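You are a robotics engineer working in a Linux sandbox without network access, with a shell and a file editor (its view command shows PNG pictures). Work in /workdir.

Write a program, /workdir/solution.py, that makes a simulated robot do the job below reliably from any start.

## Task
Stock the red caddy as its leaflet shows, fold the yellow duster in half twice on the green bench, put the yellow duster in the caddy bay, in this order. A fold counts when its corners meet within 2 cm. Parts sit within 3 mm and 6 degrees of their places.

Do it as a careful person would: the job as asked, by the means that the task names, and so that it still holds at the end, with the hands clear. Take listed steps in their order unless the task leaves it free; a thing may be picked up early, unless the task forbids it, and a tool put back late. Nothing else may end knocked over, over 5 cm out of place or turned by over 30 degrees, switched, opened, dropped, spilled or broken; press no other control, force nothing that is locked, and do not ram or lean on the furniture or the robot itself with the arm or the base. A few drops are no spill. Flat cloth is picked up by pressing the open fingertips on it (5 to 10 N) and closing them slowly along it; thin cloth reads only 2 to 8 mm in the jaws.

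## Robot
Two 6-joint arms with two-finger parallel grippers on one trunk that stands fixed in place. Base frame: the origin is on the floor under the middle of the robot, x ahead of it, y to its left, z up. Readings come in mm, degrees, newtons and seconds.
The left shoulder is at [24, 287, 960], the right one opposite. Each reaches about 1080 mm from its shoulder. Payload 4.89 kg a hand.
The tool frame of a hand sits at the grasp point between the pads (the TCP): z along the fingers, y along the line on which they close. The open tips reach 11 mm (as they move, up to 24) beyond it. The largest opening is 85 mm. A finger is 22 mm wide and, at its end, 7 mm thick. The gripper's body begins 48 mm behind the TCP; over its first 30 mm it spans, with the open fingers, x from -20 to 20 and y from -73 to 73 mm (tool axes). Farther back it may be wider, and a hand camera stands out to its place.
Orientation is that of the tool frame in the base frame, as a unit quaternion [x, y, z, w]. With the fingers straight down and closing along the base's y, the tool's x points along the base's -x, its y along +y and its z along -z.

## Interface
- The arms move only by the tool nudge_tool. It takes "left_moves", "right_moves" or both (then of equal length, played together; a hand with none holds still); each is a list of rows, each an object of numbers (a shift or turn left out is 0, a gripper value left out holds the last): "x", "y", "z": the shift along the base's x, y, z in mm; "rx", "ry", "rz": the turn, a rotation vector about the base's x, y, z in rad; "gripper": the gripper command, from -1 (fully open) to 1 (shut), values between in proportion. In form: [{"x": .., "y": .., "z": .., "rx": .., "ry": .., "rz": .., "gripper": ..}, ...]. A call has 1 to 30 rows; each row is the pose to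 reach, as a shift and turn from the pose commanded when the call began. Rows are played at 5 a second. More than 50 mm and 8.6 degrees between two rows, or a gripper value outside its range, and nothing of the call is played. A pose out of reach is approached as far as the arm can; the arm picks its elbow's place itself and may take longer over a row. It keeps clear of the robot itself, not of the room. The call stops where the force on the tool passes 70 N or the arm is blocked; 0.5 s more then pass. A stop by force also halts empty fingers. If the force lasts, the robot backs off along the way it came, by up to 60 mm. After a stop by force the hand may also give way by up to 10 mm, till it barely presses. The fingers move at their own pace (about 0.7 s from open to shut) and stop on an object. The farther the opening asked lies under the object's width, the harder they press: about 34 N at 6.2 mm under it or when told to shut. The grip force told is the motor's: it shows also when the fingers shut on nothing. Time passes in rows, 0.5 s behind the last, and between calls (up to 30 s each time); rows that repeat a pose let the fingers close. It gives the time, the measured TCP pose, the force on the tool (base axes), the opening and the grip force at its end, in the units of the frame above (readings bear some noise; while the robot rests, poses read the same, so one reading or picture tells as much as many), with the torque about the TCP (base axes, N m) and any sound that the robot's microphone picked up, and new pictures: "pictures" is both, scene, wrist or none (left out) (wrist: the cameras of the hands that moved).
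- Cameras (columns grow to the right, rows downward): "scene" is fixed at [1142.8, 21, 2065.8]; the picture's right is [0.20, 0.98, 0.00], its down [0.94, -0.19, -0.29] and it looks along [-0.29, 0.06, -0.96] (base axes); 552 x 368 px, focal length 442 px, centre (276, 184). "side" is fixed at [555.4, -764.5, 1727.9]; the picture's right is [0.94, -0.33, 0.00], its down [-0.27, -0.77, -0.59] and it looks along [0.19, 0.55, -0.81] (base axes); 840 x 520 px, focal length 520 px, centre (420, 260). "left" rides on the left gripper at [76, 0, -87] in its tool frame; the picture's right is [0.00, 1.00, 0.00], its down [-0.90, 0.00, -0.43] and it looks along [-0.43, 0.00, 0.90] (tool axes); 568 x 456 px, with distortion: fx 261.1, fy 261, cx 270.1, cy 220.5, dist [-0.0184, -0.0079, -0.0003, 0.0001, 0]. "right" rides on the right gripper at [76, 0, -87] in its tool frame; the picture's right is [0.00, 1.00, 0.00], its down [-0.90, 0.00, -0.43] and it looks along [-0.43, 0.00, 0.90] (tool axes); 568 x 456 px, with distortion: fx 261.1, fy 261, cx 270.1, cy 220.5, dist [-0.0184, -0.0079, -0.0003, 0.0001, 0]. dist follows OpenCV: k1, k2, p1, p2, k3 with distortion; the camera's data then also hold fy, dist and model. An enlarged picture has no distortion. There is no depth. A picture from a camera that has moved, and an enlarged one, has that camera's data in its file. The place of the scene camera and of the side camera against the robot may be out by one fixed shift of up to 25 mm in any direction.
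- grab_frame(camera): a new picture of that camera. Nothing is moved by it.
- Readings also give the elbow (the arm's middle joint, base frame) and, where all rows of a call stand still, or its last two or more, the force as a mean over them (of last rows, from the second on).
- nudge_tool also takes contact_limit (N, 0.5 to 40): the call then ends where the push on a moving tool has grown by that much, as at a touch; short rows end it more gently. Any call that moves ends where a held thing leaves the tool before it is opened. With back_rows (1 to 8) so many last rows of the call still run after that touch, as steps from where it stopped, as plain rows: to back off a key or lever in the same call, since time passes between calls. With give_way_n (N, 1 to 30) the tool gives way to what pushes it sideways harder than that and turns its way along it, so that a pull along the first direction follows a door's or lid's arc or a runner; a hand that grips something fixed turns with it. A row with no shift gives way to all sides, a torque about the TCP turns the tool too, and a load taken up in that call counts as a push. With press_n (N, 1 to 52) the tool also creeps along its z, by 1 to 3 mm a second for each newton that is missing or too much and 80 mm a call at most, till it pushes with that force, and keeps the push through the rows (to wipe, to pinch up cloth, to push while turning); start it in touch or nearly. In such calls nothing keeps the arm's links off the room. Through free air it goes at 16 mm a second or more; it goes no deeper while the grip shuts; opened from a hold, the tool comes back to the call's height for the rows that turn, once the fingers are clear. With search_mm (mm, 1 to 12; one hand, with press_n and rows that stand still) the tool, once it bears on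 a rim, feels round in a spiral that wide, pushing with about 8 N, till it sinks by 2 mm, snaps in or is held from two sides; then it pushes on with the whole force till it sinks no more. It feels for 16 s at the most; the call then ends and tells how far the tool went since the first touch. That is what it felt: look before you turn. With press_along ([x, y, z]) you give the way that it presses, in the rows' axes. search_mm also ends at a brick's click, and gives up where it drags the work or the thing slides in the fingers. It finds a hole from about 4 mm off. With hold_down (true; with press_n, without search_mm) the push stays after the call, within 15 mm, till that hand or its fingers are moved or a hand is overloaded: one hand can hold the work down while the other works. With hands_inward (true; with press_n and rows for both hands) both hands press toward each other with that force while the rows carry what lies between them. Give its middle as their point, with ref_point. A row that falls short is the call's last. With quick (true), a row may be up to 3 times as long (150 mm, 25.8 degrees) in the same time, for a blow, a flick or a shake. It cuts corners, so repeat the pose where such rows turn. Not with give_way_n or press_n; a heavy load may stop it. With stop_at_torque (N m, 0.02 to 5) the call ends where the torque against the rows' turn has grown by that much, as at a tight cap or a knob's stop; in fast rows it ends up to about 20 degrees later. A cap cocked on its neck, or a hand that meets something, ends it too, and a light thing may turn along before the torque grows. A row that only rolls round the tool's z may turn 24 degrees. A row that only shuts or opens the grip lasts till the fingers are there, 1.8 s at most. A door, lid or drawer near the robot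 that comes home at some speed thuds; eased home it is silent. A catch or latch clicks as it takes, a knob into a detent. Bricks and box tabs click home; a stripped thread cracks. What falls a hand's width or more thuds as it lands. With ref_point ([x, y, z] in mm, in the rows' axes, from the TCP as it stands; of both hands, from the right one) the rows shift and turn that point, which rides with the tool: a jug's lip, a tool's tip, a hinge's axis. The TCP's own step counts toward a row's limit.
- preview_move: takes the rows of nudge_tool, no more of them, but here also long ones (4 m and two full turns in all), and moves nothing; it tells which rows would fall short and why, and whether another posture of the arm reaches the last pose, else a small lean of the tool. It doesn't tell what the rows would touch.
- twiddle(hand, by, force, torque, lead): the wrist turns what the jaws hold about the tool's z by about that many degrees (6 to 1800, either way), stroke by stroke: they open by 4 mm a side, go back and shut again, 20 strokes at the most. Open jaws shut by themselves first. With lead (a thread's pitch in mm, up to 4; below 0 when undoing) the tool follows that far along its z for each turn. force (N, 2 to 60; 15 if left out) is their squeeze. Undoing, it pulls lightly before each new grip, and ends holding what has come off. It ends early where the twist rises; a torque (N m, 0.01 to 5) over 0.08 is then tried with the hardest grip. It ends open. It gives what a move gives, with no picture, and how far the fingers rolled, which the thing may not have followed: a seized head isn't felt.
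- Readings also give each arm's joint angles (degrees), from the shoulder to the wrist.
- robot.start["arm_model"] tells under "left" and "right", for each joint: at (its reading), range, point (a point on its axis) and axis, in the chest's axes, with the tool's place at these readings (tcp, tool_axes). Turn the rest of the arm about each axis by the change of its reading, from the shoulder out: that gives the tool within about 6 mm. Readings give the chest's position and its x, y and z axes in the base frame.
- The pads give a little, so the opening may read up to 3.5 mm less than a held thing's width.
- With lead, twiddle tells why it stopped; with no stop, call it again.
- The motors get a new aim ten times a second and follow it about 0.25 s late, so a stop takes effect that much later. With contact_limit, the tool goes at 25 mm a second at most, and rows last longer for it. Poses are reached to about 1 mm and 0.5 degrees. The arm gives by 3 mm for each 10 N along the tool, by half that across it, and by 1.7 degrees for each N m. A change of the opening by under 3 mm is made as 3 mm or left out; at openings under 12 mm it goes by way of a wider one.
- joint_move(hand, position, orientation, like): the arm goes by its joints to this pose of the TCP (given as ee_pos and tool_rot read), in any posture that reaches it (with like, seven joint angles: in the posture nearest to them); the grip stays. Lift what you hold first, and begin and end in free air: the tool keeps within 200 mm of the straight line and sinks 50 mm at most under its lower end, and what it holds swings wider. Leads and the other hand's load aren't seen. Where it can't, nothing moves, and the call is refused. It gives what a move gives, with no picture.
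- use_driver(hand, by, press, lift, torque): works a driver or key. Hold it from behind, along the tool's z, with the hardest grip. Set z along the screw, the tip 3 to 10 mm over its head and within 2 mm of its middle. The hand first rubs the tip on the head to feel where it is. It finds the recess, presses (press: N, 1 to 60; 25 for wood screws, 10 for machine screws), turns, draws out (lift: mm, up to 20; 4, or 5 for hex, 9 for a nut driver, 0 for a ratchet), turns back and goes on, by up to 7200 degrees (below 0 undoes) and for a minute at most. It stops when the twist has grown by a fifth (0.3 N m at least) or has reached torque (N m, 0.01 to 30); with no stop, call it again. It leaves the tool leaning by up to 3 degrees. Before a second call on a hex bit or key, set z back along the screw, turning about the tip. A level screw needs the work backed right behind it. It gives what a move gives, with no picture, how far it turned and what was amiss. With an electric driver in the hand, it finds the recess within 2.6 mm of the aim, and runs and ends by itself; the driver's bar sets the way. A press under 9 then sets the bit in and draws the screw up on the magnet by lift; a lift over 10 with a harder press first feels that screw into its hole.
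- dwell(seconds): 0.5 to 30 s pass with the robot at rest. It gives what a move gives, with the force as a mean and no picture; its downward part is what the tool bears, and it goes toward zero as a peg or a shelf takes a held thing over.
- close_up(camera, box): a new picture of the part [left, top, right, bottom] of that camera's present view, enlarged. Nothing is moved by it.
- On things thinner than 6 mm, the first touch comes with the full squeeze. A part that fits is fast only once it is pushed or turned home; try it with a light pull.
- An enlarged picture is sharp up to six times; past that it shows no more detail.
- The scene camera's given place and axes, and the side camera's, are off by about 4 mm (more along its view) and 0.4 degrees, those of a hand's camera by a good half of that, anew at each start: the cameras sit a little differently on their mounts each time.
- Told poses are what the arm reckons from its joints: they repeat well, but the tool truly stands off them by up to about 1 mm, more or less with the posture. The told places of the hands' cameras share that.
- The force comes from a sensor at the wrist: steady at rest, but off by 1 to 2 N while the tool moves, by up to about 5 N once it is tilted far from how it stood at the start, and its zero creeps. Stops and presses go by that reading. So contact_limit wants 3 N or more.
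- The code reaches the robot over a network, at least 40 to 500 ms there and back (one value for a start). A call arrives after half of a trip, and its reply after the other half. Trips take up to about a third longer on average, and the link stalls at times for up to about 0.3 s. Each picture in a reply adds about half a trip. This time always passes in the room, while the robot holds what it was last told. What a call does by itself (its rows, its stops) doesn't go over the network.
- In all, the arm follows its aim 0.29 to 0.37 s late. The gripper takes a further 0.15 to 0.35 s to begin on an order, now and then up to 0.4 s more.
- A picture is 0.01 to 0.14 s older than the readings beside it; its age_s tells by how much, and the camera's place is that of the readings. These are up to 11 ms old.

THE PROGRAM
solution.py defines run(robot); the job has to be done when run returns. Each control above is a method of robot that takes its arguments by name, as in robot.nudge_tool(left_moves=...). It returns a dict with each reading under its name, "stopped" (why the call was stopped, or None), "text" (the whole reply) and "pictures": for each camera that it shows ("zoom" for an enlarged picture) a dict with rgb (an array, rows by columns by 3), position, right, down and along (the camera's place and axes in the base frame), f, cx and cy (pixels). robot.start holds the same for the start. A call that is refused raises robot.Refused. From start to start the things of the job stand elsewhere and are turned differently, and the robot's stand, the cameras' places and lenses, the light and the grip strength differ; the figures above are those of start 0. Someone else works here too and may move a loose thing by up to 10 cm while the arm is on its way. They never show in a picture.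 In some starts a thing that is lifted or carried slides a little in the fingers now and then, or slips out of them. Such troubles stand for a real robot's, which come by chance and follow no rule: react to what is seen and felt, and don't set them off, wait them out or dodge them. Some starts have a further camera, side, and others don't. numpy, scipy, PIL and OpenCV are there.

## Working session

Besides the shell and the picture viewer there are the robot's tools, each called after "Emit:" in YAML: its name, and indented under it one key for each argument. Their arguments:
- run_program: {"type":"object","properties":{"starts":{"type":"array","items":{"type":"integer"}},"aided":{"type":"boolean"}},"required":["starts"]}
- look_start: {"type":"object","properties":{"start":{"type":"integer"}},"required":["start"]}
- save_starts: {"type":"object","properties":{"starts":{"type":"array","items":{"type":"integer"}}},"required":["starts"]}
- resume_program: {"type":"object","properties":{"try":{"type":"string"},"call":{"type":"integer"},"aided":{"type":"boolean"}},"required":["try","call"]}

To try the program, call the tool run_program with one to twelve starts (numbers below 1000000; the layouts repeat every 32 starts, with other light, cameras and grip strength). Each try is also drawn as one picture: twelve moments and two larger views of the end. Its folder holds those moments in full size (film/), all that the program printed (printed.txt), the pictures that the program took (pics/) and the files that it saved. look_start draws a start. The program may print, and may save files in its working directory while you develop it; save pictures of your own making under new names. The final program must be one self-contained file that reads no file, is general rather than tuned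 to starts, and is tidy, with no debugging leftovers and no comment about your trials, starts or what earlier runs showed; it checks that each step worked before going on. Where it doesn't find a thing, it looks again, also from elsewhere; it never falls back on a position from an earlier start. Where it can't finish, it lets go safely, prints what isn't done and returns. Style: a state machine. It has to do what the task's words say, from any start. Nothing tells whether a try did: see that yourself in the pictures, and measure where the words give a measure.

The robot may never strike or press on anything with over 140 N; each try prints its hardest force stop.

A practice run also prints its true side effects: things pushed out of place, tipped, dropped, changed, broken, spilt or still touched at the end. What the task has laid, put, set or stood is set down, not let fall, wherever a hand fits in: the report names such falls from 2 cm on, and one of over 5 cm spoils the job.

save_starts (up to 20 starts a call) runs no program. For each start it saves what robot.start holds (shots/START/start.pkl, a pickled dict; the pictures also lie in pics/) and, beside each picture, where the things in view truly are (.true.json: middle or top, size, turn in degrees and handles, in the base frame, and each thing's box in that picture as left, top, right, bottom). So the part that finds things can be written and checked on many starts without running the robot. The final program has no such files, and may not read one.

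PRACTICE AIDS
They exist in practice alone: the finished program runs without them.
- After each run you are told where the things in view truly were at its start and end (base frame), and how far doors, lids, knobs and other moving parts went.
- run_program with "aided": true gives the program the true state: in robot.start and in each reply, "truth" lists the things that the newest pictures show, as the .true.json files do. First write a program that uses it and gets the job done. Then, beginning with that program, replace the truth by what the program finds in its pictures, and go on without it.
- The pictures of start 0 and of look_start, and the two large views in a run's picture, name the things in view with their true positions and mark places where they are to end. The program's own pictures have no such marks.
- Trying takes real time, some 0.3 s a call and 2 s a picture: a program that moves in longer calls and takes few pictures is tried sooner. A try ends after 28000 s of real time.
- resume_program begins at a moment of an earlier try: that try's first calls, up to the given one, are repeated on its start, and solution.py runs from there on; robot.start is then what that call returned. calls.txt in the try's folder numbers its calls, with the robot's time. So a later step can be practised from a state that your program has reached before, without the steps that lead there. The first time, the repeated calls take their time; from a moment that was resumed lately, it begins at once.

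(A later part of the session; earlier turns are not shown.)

Emit:
run_program:
  starts: [4000,4001,4002,4003,4004,4005,4006,4007,4008,4009,4010]
  aided: false

```text
start 4000: the program ran to its end; ended at 503 s after 206 calls; force stops 0; side effects: none; picture: runs/105_start4000/film.png
truly, at the start (base frame, mm): oil dropper middle [701.0, -442.0, 791.0], turned 124.0 degrees; thread locker middle [804.0, -11.0, 775.0], turned -23.0 degrees; grease pot middle [663.0, -286.0, 767.0], turned -109.0 degrees; sealant stick middle [640.0, -454.0, 777.0], turned 31.0 degrees; leak tester middle [668.0, -77.0, 787.0], turned -7.0 degrees; graphite puffer middle [641.0, -187.0, 778.0], turned 154.0 degrees; yellow duster middle [830.0, 210.0, 742.0], its own corners [[649.0, 293.0, 741.0], [727.0, 46.0, 741.0], [1013.0, 112.0, 741.0], [927.0, 395.0, 741.0]], 94% lying open; green bench top [946.0, 60.0, 740.0], turned -90.0 degrees; caddy bay top [824.0, -240.0, 744.0], turned -90.0 degrees; red caddy middle [856.0, -240.0, 753.0], turned -90.0 degrees
truly, at the end (base frame, mm): oil dropper middle [965.0, -117.0, 795.0], turned -11.0 degrees; thread locker middle [964.0, -160.0, 779.0], turned 25.0 degrees; grease pot middle [965.0, -210.0, 771.0], turned 123.0 degrees; sealant stick middle [965.0, -262.0, 781.0], turned 167.0 degrees; leak tester middle [964.0, -313.0, 791.0], turned -147.0 degrees; graphite puffer middle [965.0, -365.0, 782.0], turned 50.0 degrees; yellow duster middle [812.0, -243.0, 748.0], its own corners [[743.0, -173.0, 746.0], [744.0, -168.0, 751.0], [744.0, -170.0, 753.0], [742.0, -175.0, 745.0]], 27% lying open; green bench top [946.0, 60.0, 740.0], turned -90.0 degrees; caddy bay top [824.0, -240.0, 744.0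], turned -90.0 degrees
The job is done.

start 4001: the program ran to its end; ended at 584 s after 214 calls; force stops 0; side effects: none; picture: runs/105_start4001/film.png
truly, at the start (base frame, mm): oil dropper middle [651.0, -362.0, 791.0], turned 179.0 degrees; thread locker middle [700.0, -504.0, 775.0], turned -95.0 degrees; grease pot middle [637.0, -297.0, 767.0], turned 36.0 degrees; sealant stick middle [646.0, -193.0, 777.0], turned -109.0 degrees; leak tester middle [667.0, -126.0, 787.0], turned -121.0 degrees; graphite puffer middle [781.0, -60.0, 778.0], turned 75.0 degrees; yellow duster middle [806.0, 171.0, 742.0], its own corners [[628.0, 260.0, 741.0], [697.0, 10.0, 741.0], [986.0, 66.0, 741.0], [909.0, 351.0, 741.0]], 94% lying open; green bench top [946.0, 10.0, 740.0], turned -90.0 degrees; caddy bay top [823.0, -290.0, 744.0], turned -90.0 degrees; red caddy middle [856.0, -290.0, 753.0], turned -90.0 degrees
truly, at the end (base frame, mm): oil dropper middle [965.0, -166.0, 795.0], turned 67.0 degrees; thread locker middle [965.0, -211.0, 779.0], turned -175.0 degrees; grease pot middle [965.0, -261.0, 771.0], turned -93.0 degrees; sealant stick middle [965.0, -314.0, 781.0], turned -53.0 degrees; leak tester middle [965.0, -363.0, 791.0], turned 102.0 degrees; graphite puffer middle [965.0, -416.0, 782.0], turned 114.0 degrees; yellow duster middle [817.0, -251.0, 748.0], its own corners [[748.0, -181.0, 747.0], [749.0, -175.0, 751.0], [748.0, -180.0, 752.0], [749.0, -182.0, 745.0]], 26% lying open; green bench top [946.0, 10.0, 740.0], turned -90.0 degrees; caddy bay top [823.0, -290.0, 744.0], turned -90.0 degrees
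The job is done.

start 4002: the program ran to its end; ended at 489 s after 205 calls; force stops 0; side effects: none; picture: runs/105_start4002/film.png
truly, at the start (base frame, mm): oil dropper middle [720.0, -308.0, 791.0], turned -61.0 degrees; thread locker middle [712.0, -116.0, 775.0], turned -91.0 degrees; grease pot middle [700.0, -196.0, 767.0], turned 133.0 degrees; sealant stick middle [733.0, -505.0, 777.0], turned 154.0 degrees; leak tester middle [870.0, -1.0, 787.0], turned -119.0 degrees; graphite puffer middle [718.0, -51.0, 778.0], turned 112.0 degrees; yellow duster middle [850.0, 214.0, 742.0], its own corners [[687.0, 328.0, 741.0], [719.0, 71.0, 741.0], [1013.0, 84.0, 741.0], [978.0, 378.0, 741.0]], 94% lying open; green bench top [996.0, 60.0, 740.0], turned -90.0 degrees; caddy bay top [873.0, -240.0, 744.0], turned -90.0 degrees
truly, at the end (base frame, mm): oil dropper middle [1014.0, -116.0, 795.0], turned 147.0 degrees; thread locker middle [1014.0, -160.0, 779.0], turned 173.0 degrees; grease pot middle [1015.0, -210.0, 771.0], turned -4.0 degrees; sealant stick middle [1014.0, -262.0, 781.0], turned 58.0 degrees; leak tester middle [1014.0, -313.0, 791.0], turned -96.0 degrees; graphite puffer middle [1015.0, -365.0, 782.0], turned -14.0 degrees; yellow duster middle [861.0, -195.0, 748.0], its own corners [[788.0, -128.0, 747.0], [792.0, -122.0, 751.0], [790.0, -126.0, 752.0], [789.0, -128.0, 745.0]], 27% lying open; green bench top [996.0, 60.0, 740.0], turned -90.0 degrees; caddy bay top [873.0, -240.0, 744.0], turned -90.0 degrees
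The job is done.

start 4003: the program ran to its end; ended at 516 s after 206 calls; force stops 0; side effects: none; picture: runs/105_start4003/film.png
truly, at the start (base frame, mm): oil dropper middle [745.0, -437.0, 791.0], turned 178.0 degrees; thread locker middle [623.0, -202.0, 775.0], turned 165.0 degrees; grease pot middle [823.0, -419.0, 767.0], turned 32.0 degrees; sealant stick middle [644.0, -258.0, 777.0], turned -150.0 degrees; leak tester middle [686.0, 4.0, 787.0], turned -146.0 degrees; graphite puffer middle [644.0, -84.0, 778.0], turned 92.0 degrees; yellow duster middle [808.0, 284.0, 742.0], its own corners [[701.0, 452.0, 741.0], [632.0, 202.0, 741.0], [908.0, 101.0, 741.0], [990.0, 386.0, 741.0]], 94% lying open; green bench top [946.0, 110.0, 740.0], turned -90.0 degrees; caddy bay top [823.0, -190.0, 744.0], turned -90.0 degrees; red caddy middle [856.0, -190.0, 753.0], turned -90.0 degrees
truly, at the end (base frame, mm): oil dropper middle [966.0, -66.0, 795.0], turned 50.0 degrees; thread locker middle [965.0, -110.0, 779.0], turned 21.0 degrees; grease pot middle [965.0, -160.0, 771.0], turned -72.0 degrees; sealant stick middle [965.0, -213.0, 781.0], turned 114.0 degrees; leak tester middle [966.0, -263.0, 791.0], turned 70.0 degrees; graphite puffer middle [965.0, -315.0, 782.0], turned -28.0 degrees; yellow duster middle [812.0, -191.0, 748.0], its own corners [[741.0, -120.0, 747.0], [742.0, -120.0, 751.0], [742.0, -122.0, 752.0], [741.0, -121.0, 745.0]], 26% lying open; green bench top [946.0, 110.0, 740.0], turned -90.0 degrees; caddy bay top [823.0, -190.0, 744.0], turned -90.0 degrees
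The job is done.

start 4004: the program ran to its end; ended at 630 s after 246 calls; force stops 0; side effects: none; picture: runs/105_start4004/film.png
truly, at the start (base frame, mm): oil dropper middle [673.0, -289.0, 791.0], turned 71.0 degrees; thread locker middle [796.0, -369.0, 775.0], turned -170.0 degrees; grease pot middle [704.0, -138.0, 767.0], turned -17.0 degrees; sealant stick middle [854.0, 1.0, 777.0], turned 85.0 degrees; leak tester middle [703.0, 3.0, 787.0], turned -143.0 degrees; graphite puffer middle [726.0, -65.0, 778.0], turned 83.0 degrees; yellow duster middle [851.0, 280.0, 742.0], its own corners [[742.0, 446.0, 741.0], [676.0, 196.0, 741.0], [954.0, 99.0, 741.0], [1031.0, 384.0, 741.0]], 94% lying open; green bench top [996.0, 110.0, 740.0], turned -90.0 degrees; caddy bay top [874.0, -190.0, 744.0], turned -90.0 degrees
truly, at the end (base frame, mm): oil dropper middle [1015.0, -67.0, 795.0], turned -73.0 degrees; thread locker middle [1015.0, -111.0, 779.0], turned -114.0 degrees; grease pot middle [1015.0, -161.0, 771.0], turned -85.0 degrees; sealant stick middle [1015.0, -213.0, 781.0], turned 116.0 degrees; leak tester middle [1016.0, -262.0, 791.0], turned 137.0 degrees; graphite puffer middle [1015.0, -315.0, 782.0], turned -37.0 degrees; yellow duster middle [861.0, -177.0, 748.0], its own corners [[784.0, -114.0, 746.0], [794.0, -103.0, 748.0], [792.0, -107.0, 750.0], [785.0, -112.0, 745.0]], 28% lying open; green bench top [996.0, 110.0, 740.0], turned -90.0 degrees; caddy bay top [874.0, -190.0, 744.0], turned -90.0 degrees
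CARRY: stopped in row 15 (right hand): the held thing left the tool; the commanded pose is now the measured one
The job is done.

start 4005: the program ran to its end; ended at 544 s after 210 calls; force stops 0; side effects: none; picture: runs/105_start4005/film.png
truly, at the start (base frame, mm): oil dropper middle [749.0, -392.0, 791.0], turned -178.0 degrees; thread locker middle [720.0, 49.0, 775.0], turned 45.0 degrees; grease pot middle [648.0, -108.0, 767.0], turned 66.0 degrees; sealant stick middle [665.0, -302.0, 777.0], turned 109.0 degrees; leak tester middle [657.0, 36.0, 787.0], turned -143.0 degrees; graphite puffer middle [830.0, 49.0, 778.0], turned 88.0 degrees; yellow duster middle [832.0, 316.0, 742.0], its own corners [[655.0, 407.0, 741.0], [721.0, 157.0, 741.0], [1011.0, 209.0, 741.0], [937.0, 495.0, 741.0]], 94% lying open; green bench top [946.0, 160.0, 740.0], turned -90.0 degrees; caddy bay top [823.0, -140.0, 744.0], turned -90.0 degrees
truly, at the end (base frame, mm): oil dropper middle [965.0, -16.0, 795.0], turned 46.0 degrees; thread locker middle [964.0, -61.0, 779.0], turned -35.0 degrees; grease pot middle [965.0, -110.0, 771.0], turned -78.0 degrees; sealant stick middle [964.0, -162.0, 781.0], turned 13.0 degrees; leak tester middle [965.0, -213.0, 791.0], turned 73.0 degrees; graphite puffer middle [965.0, -266.0, 782.0], turned 120.0 degrees; yellow duster middle [811.0, -141.0, 748.0], its own corners [[740.0, -70.0, 747.0], [743.0, -68.0, 751.0], [741.0, -72.0, 753.0], [740.0, -71.0, 745.0]], 27% lying open; green bench top [946.0, 160.0, 740.0], turned -90.0 degrees; caddy bay top [823.0, -140.0, 744.0], turned -90.0 degrees
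The job is done.

start 4006: the program ran to its end; ended at 580 s after 235 calls; force stops 0; side effects: none; picture: runs/105_start4006/film.png
truly, at the start (base frame, mm): oil dropper middle [774.0, -410.0, 791.0], turned 138.0 degrees; thread locker middle [624.0, -311.0, 775.0], turned -6.0 degrees; grease pot middle [644.0, -390.0, 767.0], turned -153.0 degrees; sealant stick middle [649.0, -188.0, 777.0], turned -80.0 degrees; leak tester middle [663.0, -128.0, 787.0], turned -118.0 degrees; graphite puffer middle [645.0, -11.0, 778.0], turned 109.0 degrees; yellow duster middle [830.0, 257.0, 742.0], its own corners [[687.0, 395.0, 741.0], [678.0, 136.0, 741.0], [970.0, 103.0, 741.0], [983.0, 398.0, 741.0]], 94% lying open; green bench top [946.0, 110.0, 740.0], turned -90.0 degrees; caddy bay top [823.0, -190.0, 744.0], turned -90.0 degrees; red caddy middle [856.0, -190.0, 753.0], turned -90.0 degrees
truly, at the end (base frame, mm): oil dropper middle [965.0, -65.0, 795.0], turned 2.0 degrees; thread locker middle [965.0, -111.0, 779.0], turned -111.0 degrees; grease pot middle [965.0, -160.0, 771.0], turned -121.0 degrees; sealant stick middle [965.0, -212.0, 781.0], turned -32.0 degrees; leak tester middle [965.0, -262.0, 791.0], turned 106.0 degrees; graphite puffer middle [965.0, -314.0, 782.0], turned -19.0 degrees; yellow duster middle [812.0, -191.0, 748.0], its own corners [[742.0, -121.0, 747.0], [743.0, -116.0, 752.0], [742.0, -119.0, 753.0], [742.0, -122.0, 745.0]], 27% lying open; green bench top [946.0, 110.0, 740.0], turned -90.0 degrees; caddy bay top [823.0, -190.0, 744.0], turned -90.0 degrees
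CARRY: stopped in row 20 (right hand): the held thing left the tool; the commanded pose is now the measured one
The job is done.

start 4007: the program ran to its end; ended at 608 s after 208 calls; force stops 0; side effects: none; picture: runs/105_start4007/film.png
truly, at the start (base frame, mm): oil dropper middle [682.0, -394.0, 791.0], turned 53.0 degrees; thread locker middle [803.0, -400.0, 775.0], turned -12.0 degrees; grease pot middle [644.0, -156.0, 767.0], turned -156.0 degrees; sealant stick middle [668.0, -246.0, 777.0], turned -62.0 degrees; leak tester middle [710.0, 5.0, 787.0], turned -36.0 degrees; graphite puffer middle [632.0, -39.0, 778.0], turned 117.0 degrees; yellow duster middle [828.0, 277.0, 742.0], its own corners [[671.0, 399.0, 741.0], [690.0, 140.0, 741.0], [984.0, 139.0, 741.0], [964.0, 434.0, 741.0]], 94% lying open; green bench top [946.0, 110.0, 740.0], turned -90.0 degrees; caddy bay top [823.0, -190.0, 744.0], turned -90.0 degrees
truly, at the end (base frame, mm): oil dropper middle [966.0, -67.0, 795.0], turned -83.0 degrees; thread locker middle [966.0, -111.0, 779.0], turned -108.0 degrees; grease pot middle [966.0, -161.0, 771.0], turned 112.0 degrees; sealant stick middle [966.0, -213.0, 781.0], turned -158.0 degrees; leak tester middle [966.0, -263.0, 791.0], turned -156.0 degrees; graphite puffer middle [966.0, -315.0, 782.0], turned -12.0 degrees; yellow duster middle [815.0, -192.0, 747.0], its own corners [[743.0, -120.0, 747.0], [745.0, -120.0, 751.0], [745.0, -125.0, 753.0], [743.0, -121.0, 745.0]], 26% lying open; green bench top [946.0, 110.0, 740.0], turned -90.0 degrees; caddy bay top [823.0, -190.0, 744.0], turned -90.0 degrees
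The job is done.

start 4008: the program ran to its end; ended at 691 s after 259 calls; force stops 0; side effects: none; picture: runs/105_start4008/film.png
truly, at the start (base frame, mm): oil dropper middle [656.0, -161.0, 791.0], turned 121.0 degrees; thread locker middle [698.0, -36.0, 775.0], turned 41.0 degrees; grease pot middle [687.0, -466.0, 767.0], turned -90.0 degrees; sealant stick middle [767.0, -35.0, 777.0], turned 159.0 degrees; leak tester middle [640.0, -66.0, 787.0], turned -16.0 degrees; graphite puffer middle [661.0, -321.0, 778.0], turned 147.0 degrees; yellow duster middle [822.0, 217.0, 742.0], its own corners [[636.0, 289.0, 741.0], [729.0, 47.0, 741.0], [1011.0, 130.0, 741.0], [907.0, 407.0, 741.0]], 94% lying open; green bench top [946.0, 60.0, 740.0], turned -90.0 degrees; caddy bay top [824.0, -240.0, 744.0], turned -90.0 degrees; red caddy middle [856.0, -240.0, 753.0], turned -90.0 degrees
truly, at the end (base frame, mm): oil dropper middle [964.0, -116.0, 795.0], turned -35.0 degrees; thread locker middle [965.0, -160.0, 779.0], turned -62.0 degrees; grease pot middle [964.0, -210.0, 771.0], turned 157.0 degrees; sealant stick middle [965.0, -263.0, 781.0], turned -153.0 degrees; leak tester middle [965.0, -312.0, 791.0], turned -160.0 degrees; graphite puffer middle [965.0, -364.0, 782.0], turned -7.0 degrees; yellow duster middle [814.0, -241.0, 748.0], its own corners [[741.0, -171.0, 747.0], [744.0, -168.0, 751.0], [742.0, -175.0, 753.0], [743.0, -172.0, 745.0]], 27% lying open; green bench top [946.0, 60.0, 740.0], turned -90.0 degrees; caddy bay top [824.0, -240.0, 744.0], turned -90.0 degrees
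CARRY: stopped in row 19 (right hand): the held thing left the tool; the commanded pose is now the measured one
The job is done.

start 4009: the program ran to its end; ended at 566 s after 199 calls; force stops 0; side effects: none; picture: runs/105_start4009/film.png
truly, at the start (base frame, mm): oil dropper middle [663.0, -163.0, 791.0], turned -117.0 degrees; thread locker middle [701.0, 5.0, 775.0], turned -47.0 degrees; grease pot middle [683.0, -392.0, 767.0], turned 40.0 degrees; sealant stick middle [630.0, -218.0, 777.0], turned 84.0 degrees; leak tester middle [667.0, -97.0, 787.0], turned -88.0 degrees; graphite puffer middle [864.0, 41.0, 778.0], turned -63.0 degrees; yellow duster middle [856.0, 213.0, 742.0], its own corners [[704.0, 341.0, 741.0], [713.0, 82.0, 741.0], [1007.0, 69.0, 741.0], [998.0, 365.0, 741.0]], 93% lying open; green bench top [946.0, 110.0, 740.0], turned -90.0 degrees; caddy bay top [823.0, -190.0, 744.0], turned -90.0 degrees
truly, at the end (base frame, mm): oil dropper middle [966.0, -67.0, 795.0], turned -125.0 degrees; thread locker middle [965.0, -111.0, 779.0], turned -155.0 degrees; grease pot middle [964.0, -161.0, 771.0], turned -80.0 degrees; sealant stick middle [965.0, -213.0, 781.0], turned -19.0 degrees; leak tester middle [964.0, -263.0, 791.0], turned 136.0 degrees; graphite puffer middle [964.0, -316.0, 782.0], turned -30.0 degrees; yellow duster middle [812.0, -194.0, 749.0], its own corners [[742.0, -127.0, 747.0], [743.0, -120.0, 750.0], [741.0, -124.0, 751.0], [742.0, -126.0, 745.0]], 26% lying open; green bench top [946.0, 110.0, 740.0], turned -90.0 degrees; caddy bay top [823.0, -190.0, 744.0], turned -90.0 degrees
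The job is done.

start 4010: the program ran to its end; ended at 556 s after 220 calls; force stops 0; side effects: none; picture: runs/105_start4010/film.png
truly, at the start (base frame, mm): oil dropper middle [650.0, -168.0, 791.0], turned -102.0 degrees; thread locker middle [719.0, 102.0, 775.0], turned 103.0 degrees; grease pot middle [650.0, -72.0, 767.0], turned -100.0 degrees; sealant stick middle [773.0, -341.0, 777.0], turned -165.0 degrees; leak tester middle [641.0, 123.0, 787.0], turned -80.0 degrees; graphite puffer middle [811.0, 146.0, 778.0], turned 82.0 degrees; yellow duster middle [804.0, 351.0, 742.0], its own corners [[620.0, 426.0, 741.0], [708.0, 182.0, 741.0], [992.0, 260.0, 741.0], [893.0, 539.0, 741.0]], 94% lying open; green bench top [946.0, 210.0, 740.0], turned -90.0 degrees; caddy bay top [823.0, -90.0, 744.0], turned -90.0 degrees
truly, at the end (base frame, mm): oil dropper middle [965.0, 34.0, 795.0], turned 106.0 degrees; thread locker middle [965.0, -11.0, 779.0], turned 103.0 degrees; grease pot middle [966.0, -61.0, 771.0], turned 115.0 degrees; sealant stick middle [965.0, -113.0, 781.0], turned 96.0 degrees; leak tester middle [965.0, -163.0, 791.0], turned -72.0 degrees; graphite puffer middle [966.0, -215.0, 782.0], turned 107.0 degrees; yellow duster middle [810.0, -88.0, 748.0], its own corners [[738.0, -20.0, 747.0], [739.0, -18.0, 752.0], [739.0, -21.0, 754.0], [739.0, -20.0, 745.0]], 27% lying open; green bench top [946.0, 210.0, 740.0], turned -90.0 degrees; caddy bay top [823.0, -90.0, 744.0], turned -90.0 degrees
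CARRY: stopped in row 10 (right hand): the held thing left the tool; the commanded pose is now the measured one
The job is done.
```

Emit:
run_program:
  starts: [4011,4012,4013,4014,4015,4016,4017,4018,4019,4020,4021]
  aided: false

```text
start 4011: the program ran to its end; ended at 545 s after 212 calls; force stops 0; side effects: none; picture: runs/106_start4011/film.png
truly, at the start (base frame, mm): oil dropper middle [605.0, -408.0, 791.0], turned -19.0 degrees; thread locker middle [670.0, -238.0, 775.0], turned 4.0 degrees; grease pot middle [655.0, -124.0, 767.0], turned -74.0 degrees; sealant stick middle [821.0, -413.0, 777.0], turned -82.0 degrees; leak tester middle [856.0, 55.0, 787.0], turned -13.0 degrees; graphite puffer middle [638.0, -3.0, 778.0], turned 104.0 degrees; yellow duster middle [805.0, 256.0, 742.0], its own corners [[627.0, 345.0, 741.0], [696.0, 95.0, 741.0], [985.0, 151.0, 741.0], [908.0, 437.0, 741.0]], 94% lying open; green bench top [946.0, 110.0, 740.0], turned -90.0 degrees; caddy bay top [823.0, -190.0, 744.0], turned -90.0 degrees
truly, at the end (base frame, mm): oil dropper middle [966.0, -66.0, 795.0], turned -146.0 degrees; thread locker middle [965.0, -111.0, 779.0], turned -109.0 degrees; grease pot middle [965.0, -161.0, 771.0], turned 142.0 degrees; sealant stick middle [965.0, -213.0, 781.0], turned -154.0 degrees; leak tester middle [964.0, -263.0, 791.0], turned 3.0 degrees; graphite puffer middle [965.0, -314.0, 782.0], turned -24.0 degrees; yellow duster middle [814.0, -191.0, 749.0], its own corners [[738.0, -127.0, 746.0], [744.0, -117.0, 748.0], [742.0, -124.0, 752.0], [741.0, -125.0, 745.0]], 27% lying open; green bench top [946.0, 110.0, 740.0], turned -90.0 degrees; caddy bay top [823.0, -190.0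, 744.0], turned -90.0 degrees
The job is done.

start 4012: the program ran to its end; ended at 542 s after 205 calls; force stops 0; side effects: none; picture: runs/106_start4012/film.png
truly, at the start (base frame, mm): oil dropper middle [723.0, -447.0, 791.0], turned 35.0 degrees; thread locker middle [789.0, -9.0, 775.0], turned -115.0 degrees; grease pot middle [666.0, -167.0, 767.0], turned 101.0 degrees; sealant stick middle [668.0, -265.0, 777.0], turned 166.0 degrees; leak tester middle [809.0, 53.0, 787.0], turned 88.0 degrees; graphite puffer middle [659.0, -91.0, 778.0], turned 161.0 degrees; yellow duster middle [810.0, 206.0, 742.0], its own corners [[652.0, 326.0, 741.0], [673.0, 69.0, 741.0], [966.0, 69.0, 741.0], [945.0, 364.0, 741.0]], 93% lying open; green bench top [946.0, 110.0, 740.0], turned -90.0 degrees; caddy bay top [823.0, -190.0, 744.0], turned -90.0 degrees
truly, at the end (base frame, mm): oil dropper middle [964.0, -66.0, 795.0], turned -92.0 degrees; thread locker middle [964.0, -110.0, 779.0], turned -83.0 degrees; grease pot middle [965.0, -159.0, 771.0], turned -11.0 degrees; sealant stick middle [965.0, -212.0, 781.0], turned 70.0 degrees; leak tester middle [964.0, -262.0, 791.0], turned 104.0 degrees; graphite puffer middle [965.0, -315.0, 782.0], turned 42.0 degrees; yellow duster middle [811.0, -189.0, 747.0], its own corners [[734.0, -121.0, 747.0], [742.0, -119.0, 750.0], [741.0, -124.0, 752.0], [736.0, -122.0, 745.0]], 28% lying open; green bench top [946.0, 110.0, 740.0], turned -90.0 degrees; caddy bay top [823.0, -190.0, 744.0], turned -90.0 degrees
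The job is done.

start 4013: the program ran to its end; ended at 529 s after 211 calls; force stops 0; side effects: none; picture: runs/106_start4013/film.png
truly, at the start (base frame, mm): oil dropper middle [657.0, -283.0, 791.0], turned -70.0 degrees; thread locker middle [637.0, 39.0, 775.0], turned 67.0 degrees; grease pot middle [649.0, -44.0, 767.0], turned -12.0 degrees; sealant stick middle [734.0, -420.0, 777.0], turned -27.0 degrees; leak tester middle [727.0, 25.0, 787.0], turned 44.0 degrees; graphite puffer middle [621.0, 144.0, 778.0], turned -22.0 degrees; yellow duster middle [802.0, 275.0, 742.0], its own corners [[630.0, 374.0, 741.0], [684.0, 121.0, 741.0], [975.0, 160.0, 741.0], [916.0, 449.0, 741.0]], 94% lying open; green bench top [946.0, 110.0, 740.0], turned -90.0 degrees; caddy bay top [823.0, -190.0, 744.0], turned -90.0 degrees; red caddy middle [856.0, -190.0, 753.0], turned -90.0 degrees
truly, at the end (base frame, mm): oil dropper middle [966.0, -67.0, 795.0], turned 106.0 degrees; thread locker middle [966.0, -111.0, 779.0], turned -49.0 degrees; grease pot middle [965.0, -160.0, 771.0], turned -157.0 degrees; sealant stick middle [965.0, -212.0, 781.0], turned -112.0 degrees; leak tester middle [965.0, -263.0, 791.0], turned 66.0 degrees; graphite puffer middle [965.0, -316.0, 782.0], turned -3.0 degrees; yellow duster middle [811.0, -194.0, 748.0], its own corners [[739.0, -127.0, 747.0], [741.0, -120.0, 751.0], [741.0, -122.0, 753.0], [740.0, -127.0, 745.0]], 26% lying open; green bench top [946.0, 110.0, 740.0], turned -90.0 degrees; caddy bay top [823.0, -190.0, 744.0], turned -90.0 degrees
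The job is done.

start 4014: the program ran to its end; ended at 491 s after 200 calls; force stops 0; side effects: none; picture: runs/106_start4014/film.png
truly, at the start (base frame, mm): oil dropper middle [674.0, -344.0, 791.0], turned 83.0 degrees; thread locker middle [741.0, -107.0, 775.0], turned 18.0 degrees; grease pot middle [651.0, -148.0, 767.0], turned -54.0 degrees; sealant stick middle [650.0, -474.0, 777.0], turned 10.0 degrees; leak tester middle [644.0, -62.0, 787.0], turned 3.0 degrees; graphite puffer middle [658.0, -238.0, 778.0], turned -10.0 degrees; yellow duster middle [802.0, 143.0, 742.0], its own corners [[636.0, 252.0, 741.0], [675.0, -4.0, 741.0], [968.0, 18.0, 741.0], [926.0, 310.0, 741.0]], 94% lying open; green bench top [946.0, 10.0, 740.0], turned -90.0 degrees; caddy bay top [823.0, -290.0, 744.0], turned -90.0 degrees; red caddy middle [856.0, -290.0, 753.0], turned -90.0 degrees
truly, at the end (base frame, mm): oil dropper middle [965.0, -166.0, 795.0], turned -101.0 degrees; thread locker middle [965.0, -211.0, 779.0], turned -78.0 degrees; grease pot middle [964.0, -260.0, 771.0], turned -135.0 degrees; sealant stick middle [964.0, -312.0, 781.0], turned 146.0 degrees; leak tester middle [964.0, -363.0, 791.0], turned -141.0 degrees; graphite puffer middle [965.0, -416.0, 782.0], turned -121.0 degrees; yellow duster middle [812.0, -249.0, 748.0], its own corners [[741.0, -180.0, 746.0], [743.0, -174.0, 751.0], [745.0, -176.0, 753.0], [740.0, -182.0, 745.0]], 27% lying open; green bench top [946.0, 10.0, 740.0], turned -90.0 degrees; caddy bay top [823.0, -290.0, 744.0], turned -90.0 degrees
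The job is done.

start 4015: the program ran to its end; ended at 561 s after 204 calls; force stops 0; side effects: none; picture: runs/106_start4015/film.png
truly, at the start (base frame, mm): oil dropper middle [788.0, -295.0, 791.0], turned -60.0 degrees; thread locker middle [680.0, -20.0, 775.0], turned 92.0 degrees; grease pot middle [658.0, -105.0, 767.0], turned -87.0 degrees; sealant stick middle [648.0, -222.0, 777.0], turned 81.0 degrees; leak tester middle [798.0, 154.0, 787.0], turned -89.0 degrees; graphite puffer middle [658.0, -290.0, 778.0], turned 92.0 degrees; yellow duster middle [818.0, 354.0, 742.0], its own corners [[657.0, 471.0, 741.0], [685.0, 213.0, 741.0], [979.0, 222.0, 741.0], [949.0, 516.0, 741.0]], 93% lying open; green bench top [946.0, 210.0, 740.0], turned -90.0 degrees; caddy bay top [824.0, -90.0, 744.0], turned -90.0 degrees
truly, at the end (base frame, mm): oil dropper middle [965.0, 33.0, 795.0], turned 156.0 degrees; thread locker middle [965.0, -11.0, 779.0], turned -12.0 degrees; grease pot middle [966.0, -60.0, 771.0], turned 129.0 degrees; sealant stick middle [965.0, -112.0, 781.0], turned -24.0 degrees; leak tester middle [965.0, -162.0, 791.0], turned -82.0 degrees; graphite puffer middle [965.0, -215.0, 782.0], turned -12.0 degrees; yellow duster middle [812.0, -92.0, 748.0], its own corners [[741.0, -24.0, 746.0], [743.0, -17.0, 751.0], [742.0, -21.0, 753.0], [741.0, -23.0, 745.0]], 26% lying open; green bench top [946.0, 210.0, 740.0], turned -90.0 degrees; caddy bay top [824.0, -90.0, 744.0], turned -90.0 degrees
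The job is done.

start 4016: the program ran to its end; ended at 524 s after 213 calls; force stops 0; side effects: none; picture: runs/106_start4016/film.png
truly, at the start (base frame, mm): oil dropper middle [689.0, -380.0, 791.0], turned 33.0 degrees; thread locker middle [646.0, -37.0, 775.0], turned 175.0 degrees; grease pot middle [661.0, -140.0, 767.0], turned -97.0 degrees; sealant stick middle [677.0, -275.0, 777.0], turned -100.0 degrees; leak tester middle [663.0, 86.0, 787.0], turned -172.0 degrees; graphite puffer middle [733.0, 65.0, 778.0], turned 60.0 degrees; yellow duster middle [798.0, 338.0, 742.0], its own corners [[618.0, 421.0, 741.0], [694.0, 174.0, 741.0], [981.0, 238.0, 741.0], [896.0, 522.0, 741.0]], 94% lying open; green bench top [946.0, 160.0, 740.0], turned -90.0 degrees; caddy bay top [823.0, -140.0, 744.0], turned -90.0 degrees; red caddy middle [856.0, -140.0, 753.0], turned -90.0 degrees
truly, at the end (base frame, mm): oil dropper middle [965.0, -17.0, 795.0], turned -104.0 degrees; thread locker middle [965.0, -59.0, 779.0], turned 46.0 degrees; grease pot middle [965.0, -111.0, 771.0], turned 119.0 degrees; sealant stick middle [966.0, -163.0, 781.0], turned 164.0 degrees; leak tester middle [966.0, -213.0, 791.0], turned -164.0 degrees; graphite puffer middle [965.0, -266.0, 782.0], turned 92.0 degrees; yellow duster middle [812.0, -143.0, 748.0], its own corners [[741.0, -74.0, 747.0], [741.0, -70.0, 751.0], [739.0, -75.0, 753.0], [741.0, -76.0, 745.0]], 27% lying open; green bench top [946.0, 160.0, 740.0], turned -90.0 degrees; caddy bay top [823.0, -140.0, 744.0], turned -90.0 degrees
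The job is done.

start 4017: the program ran to its end; ended at 637 s after 236 calls; force stops 0; side effects: none; picture: runs/106_start4017/film.png
truly, at the start (base frame, mm): oil dropper middle [659.0, -267.0, 791.0], turned -29.0 degrees; thread locker middle [608.0, -193.0, 775.0], turned -134.0 degrees; grease pot middle [644.0, -132.0, 767.0], turned -1.0 degrees; sealant stick middle [655.0, -336.0, 777.0], turned -49.0 degrees; leak tester middle [630.0, 60.0, 787.0], turned -11.0 degrees; graphite puffer middle [741.0, 56.0, 778.0], turned -137.0 degrees; yellow duster middle [770.0, 298.0, 742.0], its own corners [[616.0, 424.0, 741.0], [628.0, 166.0, 741.0], [922.0, 156.0, 741.0], [911.0, 451.0, 741.0]], 94% lying open; green bench top [946.0, 160.0, 740.0], turned -90.0 degrees; caddy bay top [823.0, -140.0, 744.0], turned -90.0 degrees
truly, at the end (base frame, mm): oil dropper middle [965.0, -16.0, 795.0], turned 171.0 degrees; thread locker middle [965.0, -61.0, 779.0], turned -87.0 degrees; grease pot middle [965.0, -110.0, 771.0], turned -171.0 degrees; sealant stick middle [965.0, -163.0, 781.0], turned -137.0 degrees; leak tester middle [964.0, -213.0, 791.0], turned -159.0 degrees; graphite puffer middle [966.0, -265.0, 782.0], turned -105.0 degrees; yellow duster middle [814.0, -141.0, 748.0], its own corners [[739.0, -74.0, 747.0], [742.0, -71.0, 751.0], [742.0, -73.0, 753.0], [741.0, -74.0, 745.0]], 28% lying open; green bench top [946.0, 160.0, 740.0], turned -90.0 degrees; caddy bay top [823.0, -140.0, 744.0], turned -90.0 degrees
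CARRY: stopped in row 12 (right hand): the held thing left the tool; the commanded pose is now the measured one
The job is done.

start 4018: the program ran to its end; ended at 549 s after 214 calls; force stops 0; side effects: none; picture: runs/106_start4018/film.png
truly, at the start (base frame, mm): oil dropper middle [715.0, -417.0, 791.0], turned 84.0 degrees; thread locker middle [648.0, -13.0, 775.0], turned 138.0 degrees; grease pot middle [652.0, -202.0, 767.0], turned -77.0 degrees; sealant stick middle [779.0, -423.0, 777.0], turned 77.0 degrees; leak tester middle [816.0, 29.0, 787.0], turned -138.0 degrees; graphite puffer middle [636.0, -76.0, 778.0], turned -99.0 degrees; yellow duster middle [812.0, 276.0, 742.0], its own corners [[653.0, 395.0, 741.0], [676.0, 137.0, 741.0], [971.0, 141.0, 741.0], [946.0, 436.0, 741.0]], 94% lying open; green bench top [946.0, 110.0, 740.0], turned -90.0 degrees; caddy bay top [823.0, -190.0, 744.0], turned -90.0 degrees; red caddy middle [856.0, -190.0, 753.0], turned -90.0 degrees
truly, at the end (base frame, mm): oil dropper middle [966.0, -66.0, 795.0], turned -52.0 degrees; thread locker middle [965.0, -112.0, 779.0], turned 9.0 degrees; grease pot middle [966.0, -161.0, 771.0], turned 148.0 degrees; sealant stick middle [965.0, -213.0, 781.0], turned -11.0 degrees; leak tester middle [965.0, -262.0, 791.0], turned -131.0 degrees; graphite puffer middle [965.0, -315.0, 782.0], turned 140.0 degrees; yellow duster middle [814.0, -195.0, 748.0], its own corners [[743.0, -126.0, 747.0], [745.0, -120.0, 751.0], [747.0, -124.0, 753.0], [743.0, -127.0, 745.0]], 27% lying open; green bench top [946.0, 110.0, 740.0], turned -90.0 degrees; caddy bay top [823.0, -190.0, 744.0], turned -90.0 degrees
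The job is done.

start 4019: the program ran to its end; ended at 487 s after 192 calls; force stops 0; side effects: none; picture: runs/106_start4019/film.png
truly, at the start (base frame, mm): oil dropper middle [697.0, -193.0, 791.0], turned -112.0 degrees; thread locker middle [747.0, 105.0, 775.0], turned 57.0 degrees; grease pot middle [734.0, -391.0, 767.0], turned 100.0 degrees; sealant stick middle [698.0, -127.0, 777.0], turned 109.0 degrees; leak tester middle [857.0, 99.0, 787.0], turned 91.0 degrees; graphite puffer middle [727.0, -79.0, 778.0], turned 12.0 degrees; yellow duster middle [884.0, 300.0, 742.0], its own corners [[702.0, 380.0, 741.0], [783.0, 134.0, 741.0], [1069.0, 204.0, 741.0], [978.0, 486.0, 741.0]], 94% lying open; green bench top [996.0, 160.0, 740.0], turned -90.0 degrees; caddy bay top [873.0, -140.0, 744.0], turned -90.0 degrees
truly, at the end (base frame, mm): oil dropper middle [1015.0, -17.0, 795.0], turned 120.0 degrees; thread locker middle [1015.0, -61.0, 779.0], turned 73.0 degrees; grease pot middle [1014.0, -110.0, 771.0], turned -20.0 degrees; sealant stick middle [1014.0, -163.0, 781.0], turned 140.0 degrees; leak tester middle [1015.0, -213.0, 791.0], turned 107.0 degrees; graphite puffer middle [1015.0, -266.0, 782.0], turned -108.0 degrees; yellow duster middle [860.0, -143.0, 748.0], its own corners [[790.0, -74.0, 750.0], [794.0, -69.0, 751.0], [792.0, -71.0, 753.0], [789.0, -75.0, 745.0]], 26% lying open; green bench top [996.0, 160.0, 740.0], turned -90.0 degrees; caddy bay top [873.0, -140.0, 744.0], turned -90.0 degrees
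The job is done.

start 4020: the program ran to its end; ended at 700 s after 276 calls; force stops 0; side effects: none; picture: runs/106_start4020/film.png
truly, at the start (base frame, mm): oil dropper middle [678.0, -381.0, 791.0], turned 172.0 degrees; thread locker middle [740.0, -344.0, 775.0], turned -6.0 degrees; grease pot middle [653.0, -138.0, 767.0], turned -108.0 degrees; sealant stick middle [647.0, -225.0, 777.0], turned 154.0 degrees; leak tester middle [760.0, 67.0, 787.0], turned -20.0 degrees; graphite puffer middle [681.0, 4.0, 778.0], turned -5.0 degrees; yellow duster middle [859.0, 298.0, 742.0], its own corners [[696.0, 412.0, 741.0], [728.0, 155.0, 741.0], [1022.0, 168.0, 741.0], [988.0, 461.0, 741.0]], 94% lying open; green bench top [946.0, 160.0, 740.0], turned -90.0 degrees; caddy bay top [823.0, -140.0, 744.0], turned -90.0 degrees; red caddy middle [856.0, -140.0, 753.0], turned -90.0 degrees
truly, at the end (base frame, mm): oil dropper middle [964.0, -16.0, 795.0], turned 36.0 degrees; thread locker middle [964.0, -60.0, 779.0], turned 91.0 degrees; grease pot middle [964.0, -111.0, 771.0], turned -121.0 degrees; sealant stick middle [964.0, -162.0, 781.0], turned 50.0 degrees; leak tester middle [966.0, -212.0, 791.0], turned -5.0 degrees; graphite puffer middle [964.0, -266.0, 782.0], turned -134.0 degrees; yellow duster middle [811.0, -141.0, 748.0], its own corners [[741.0, -72.0, 747.0], [743.0, -67.0, 751.0], [741.0, -72.0, 753.0], [741.0, -72.0, 745.0]], 27% lying open; green bench top [946.0, 160.0, 740.0], turned -90.0 degrees; caddy bay top [823.0, -140.0, 744.0], turned -90.0 degrees
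CARRY: stopped in row 8 (right hand): the held thing left the tool; the commanded pose is now the measured one
CARRY: stopped in row 10 (right hand): the held thing left the tool; the commanded pose is now the measured one
The job is done.

start 4021: the program ran to its end; ended at 595 s after 216 calls; force stops 0; side effects: none; picture: runs/106_start4021/film.png
truly, at the start (base frame, mm): oil dropper middle [720.0, -518.0, 791.0], turned -170.0 degrees; thread locker middle [801.0, -98.0, 775.0], turned 138.0 degrees; grease pot middle [649.0, -299.0, 767.0], turned -77.0 degrees; sealant stick middle [788.0, -497.0, 777.0], turned -49.0 degrees; leak tester middle [683.0, -60.0, 787.0], turned 50.0 degrees; graphite puffer middle [644.0, -124.0, 778.0], turned 97.0 degrees; yellow duster middle [839.0, 143.0, 742.0], its own corners [[699.0, 284.0, 741.0], [685.0, 25.0, 741.0], [976.0, -14.0, 741.0], [994.0, 281.0, 741.0]], 93% lying open; green bench top [946.0, 10.0, 740.0], turned -90.0 degrees; caddy bay top [823.0, -290.0, 744.0], turned -90.0 degrees; red caddy middle [856.0, -290.0, 753.0], turned -90.0 degrees
truly, at the end (base frame, mm): oil dropper middle [966.0, -167.0, 795.0], turned 5.0 degrees; thread locker middle [965.0, -211.0, 779.0], turned -173.0 degrees; grease pot middle [965.0, -261.0, 771.0], turned -139.0 degrees; sealant stick middle [965.0, -313.0, 781.0], turned -129.0 degrees; leak tester middle [966.0, -362.0, 791.0], turned -86.0 degrees; graphite puffer middle [965.0, -415.0, 782.0], turned -23.0 degrees; yellow duster middle [817.0, -249.0, 748.0], its own corners [[748.0, -178.0, 747.0], [746.0, -174.0, 751.0], [747.0, -178.0, 753.0], [748.0, -179.0, 745.0]], 26% lying open; green bench top [946.0,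 10.0, 740.0], turned -90.0 degrees; caddy bay top [823.0, -290.0, 744.0], turned -90.0 degrees
CARRY: stopped in row 22 (right hand): the held thing left the tool; the commanded pose is now the measured one
The job is done.
```

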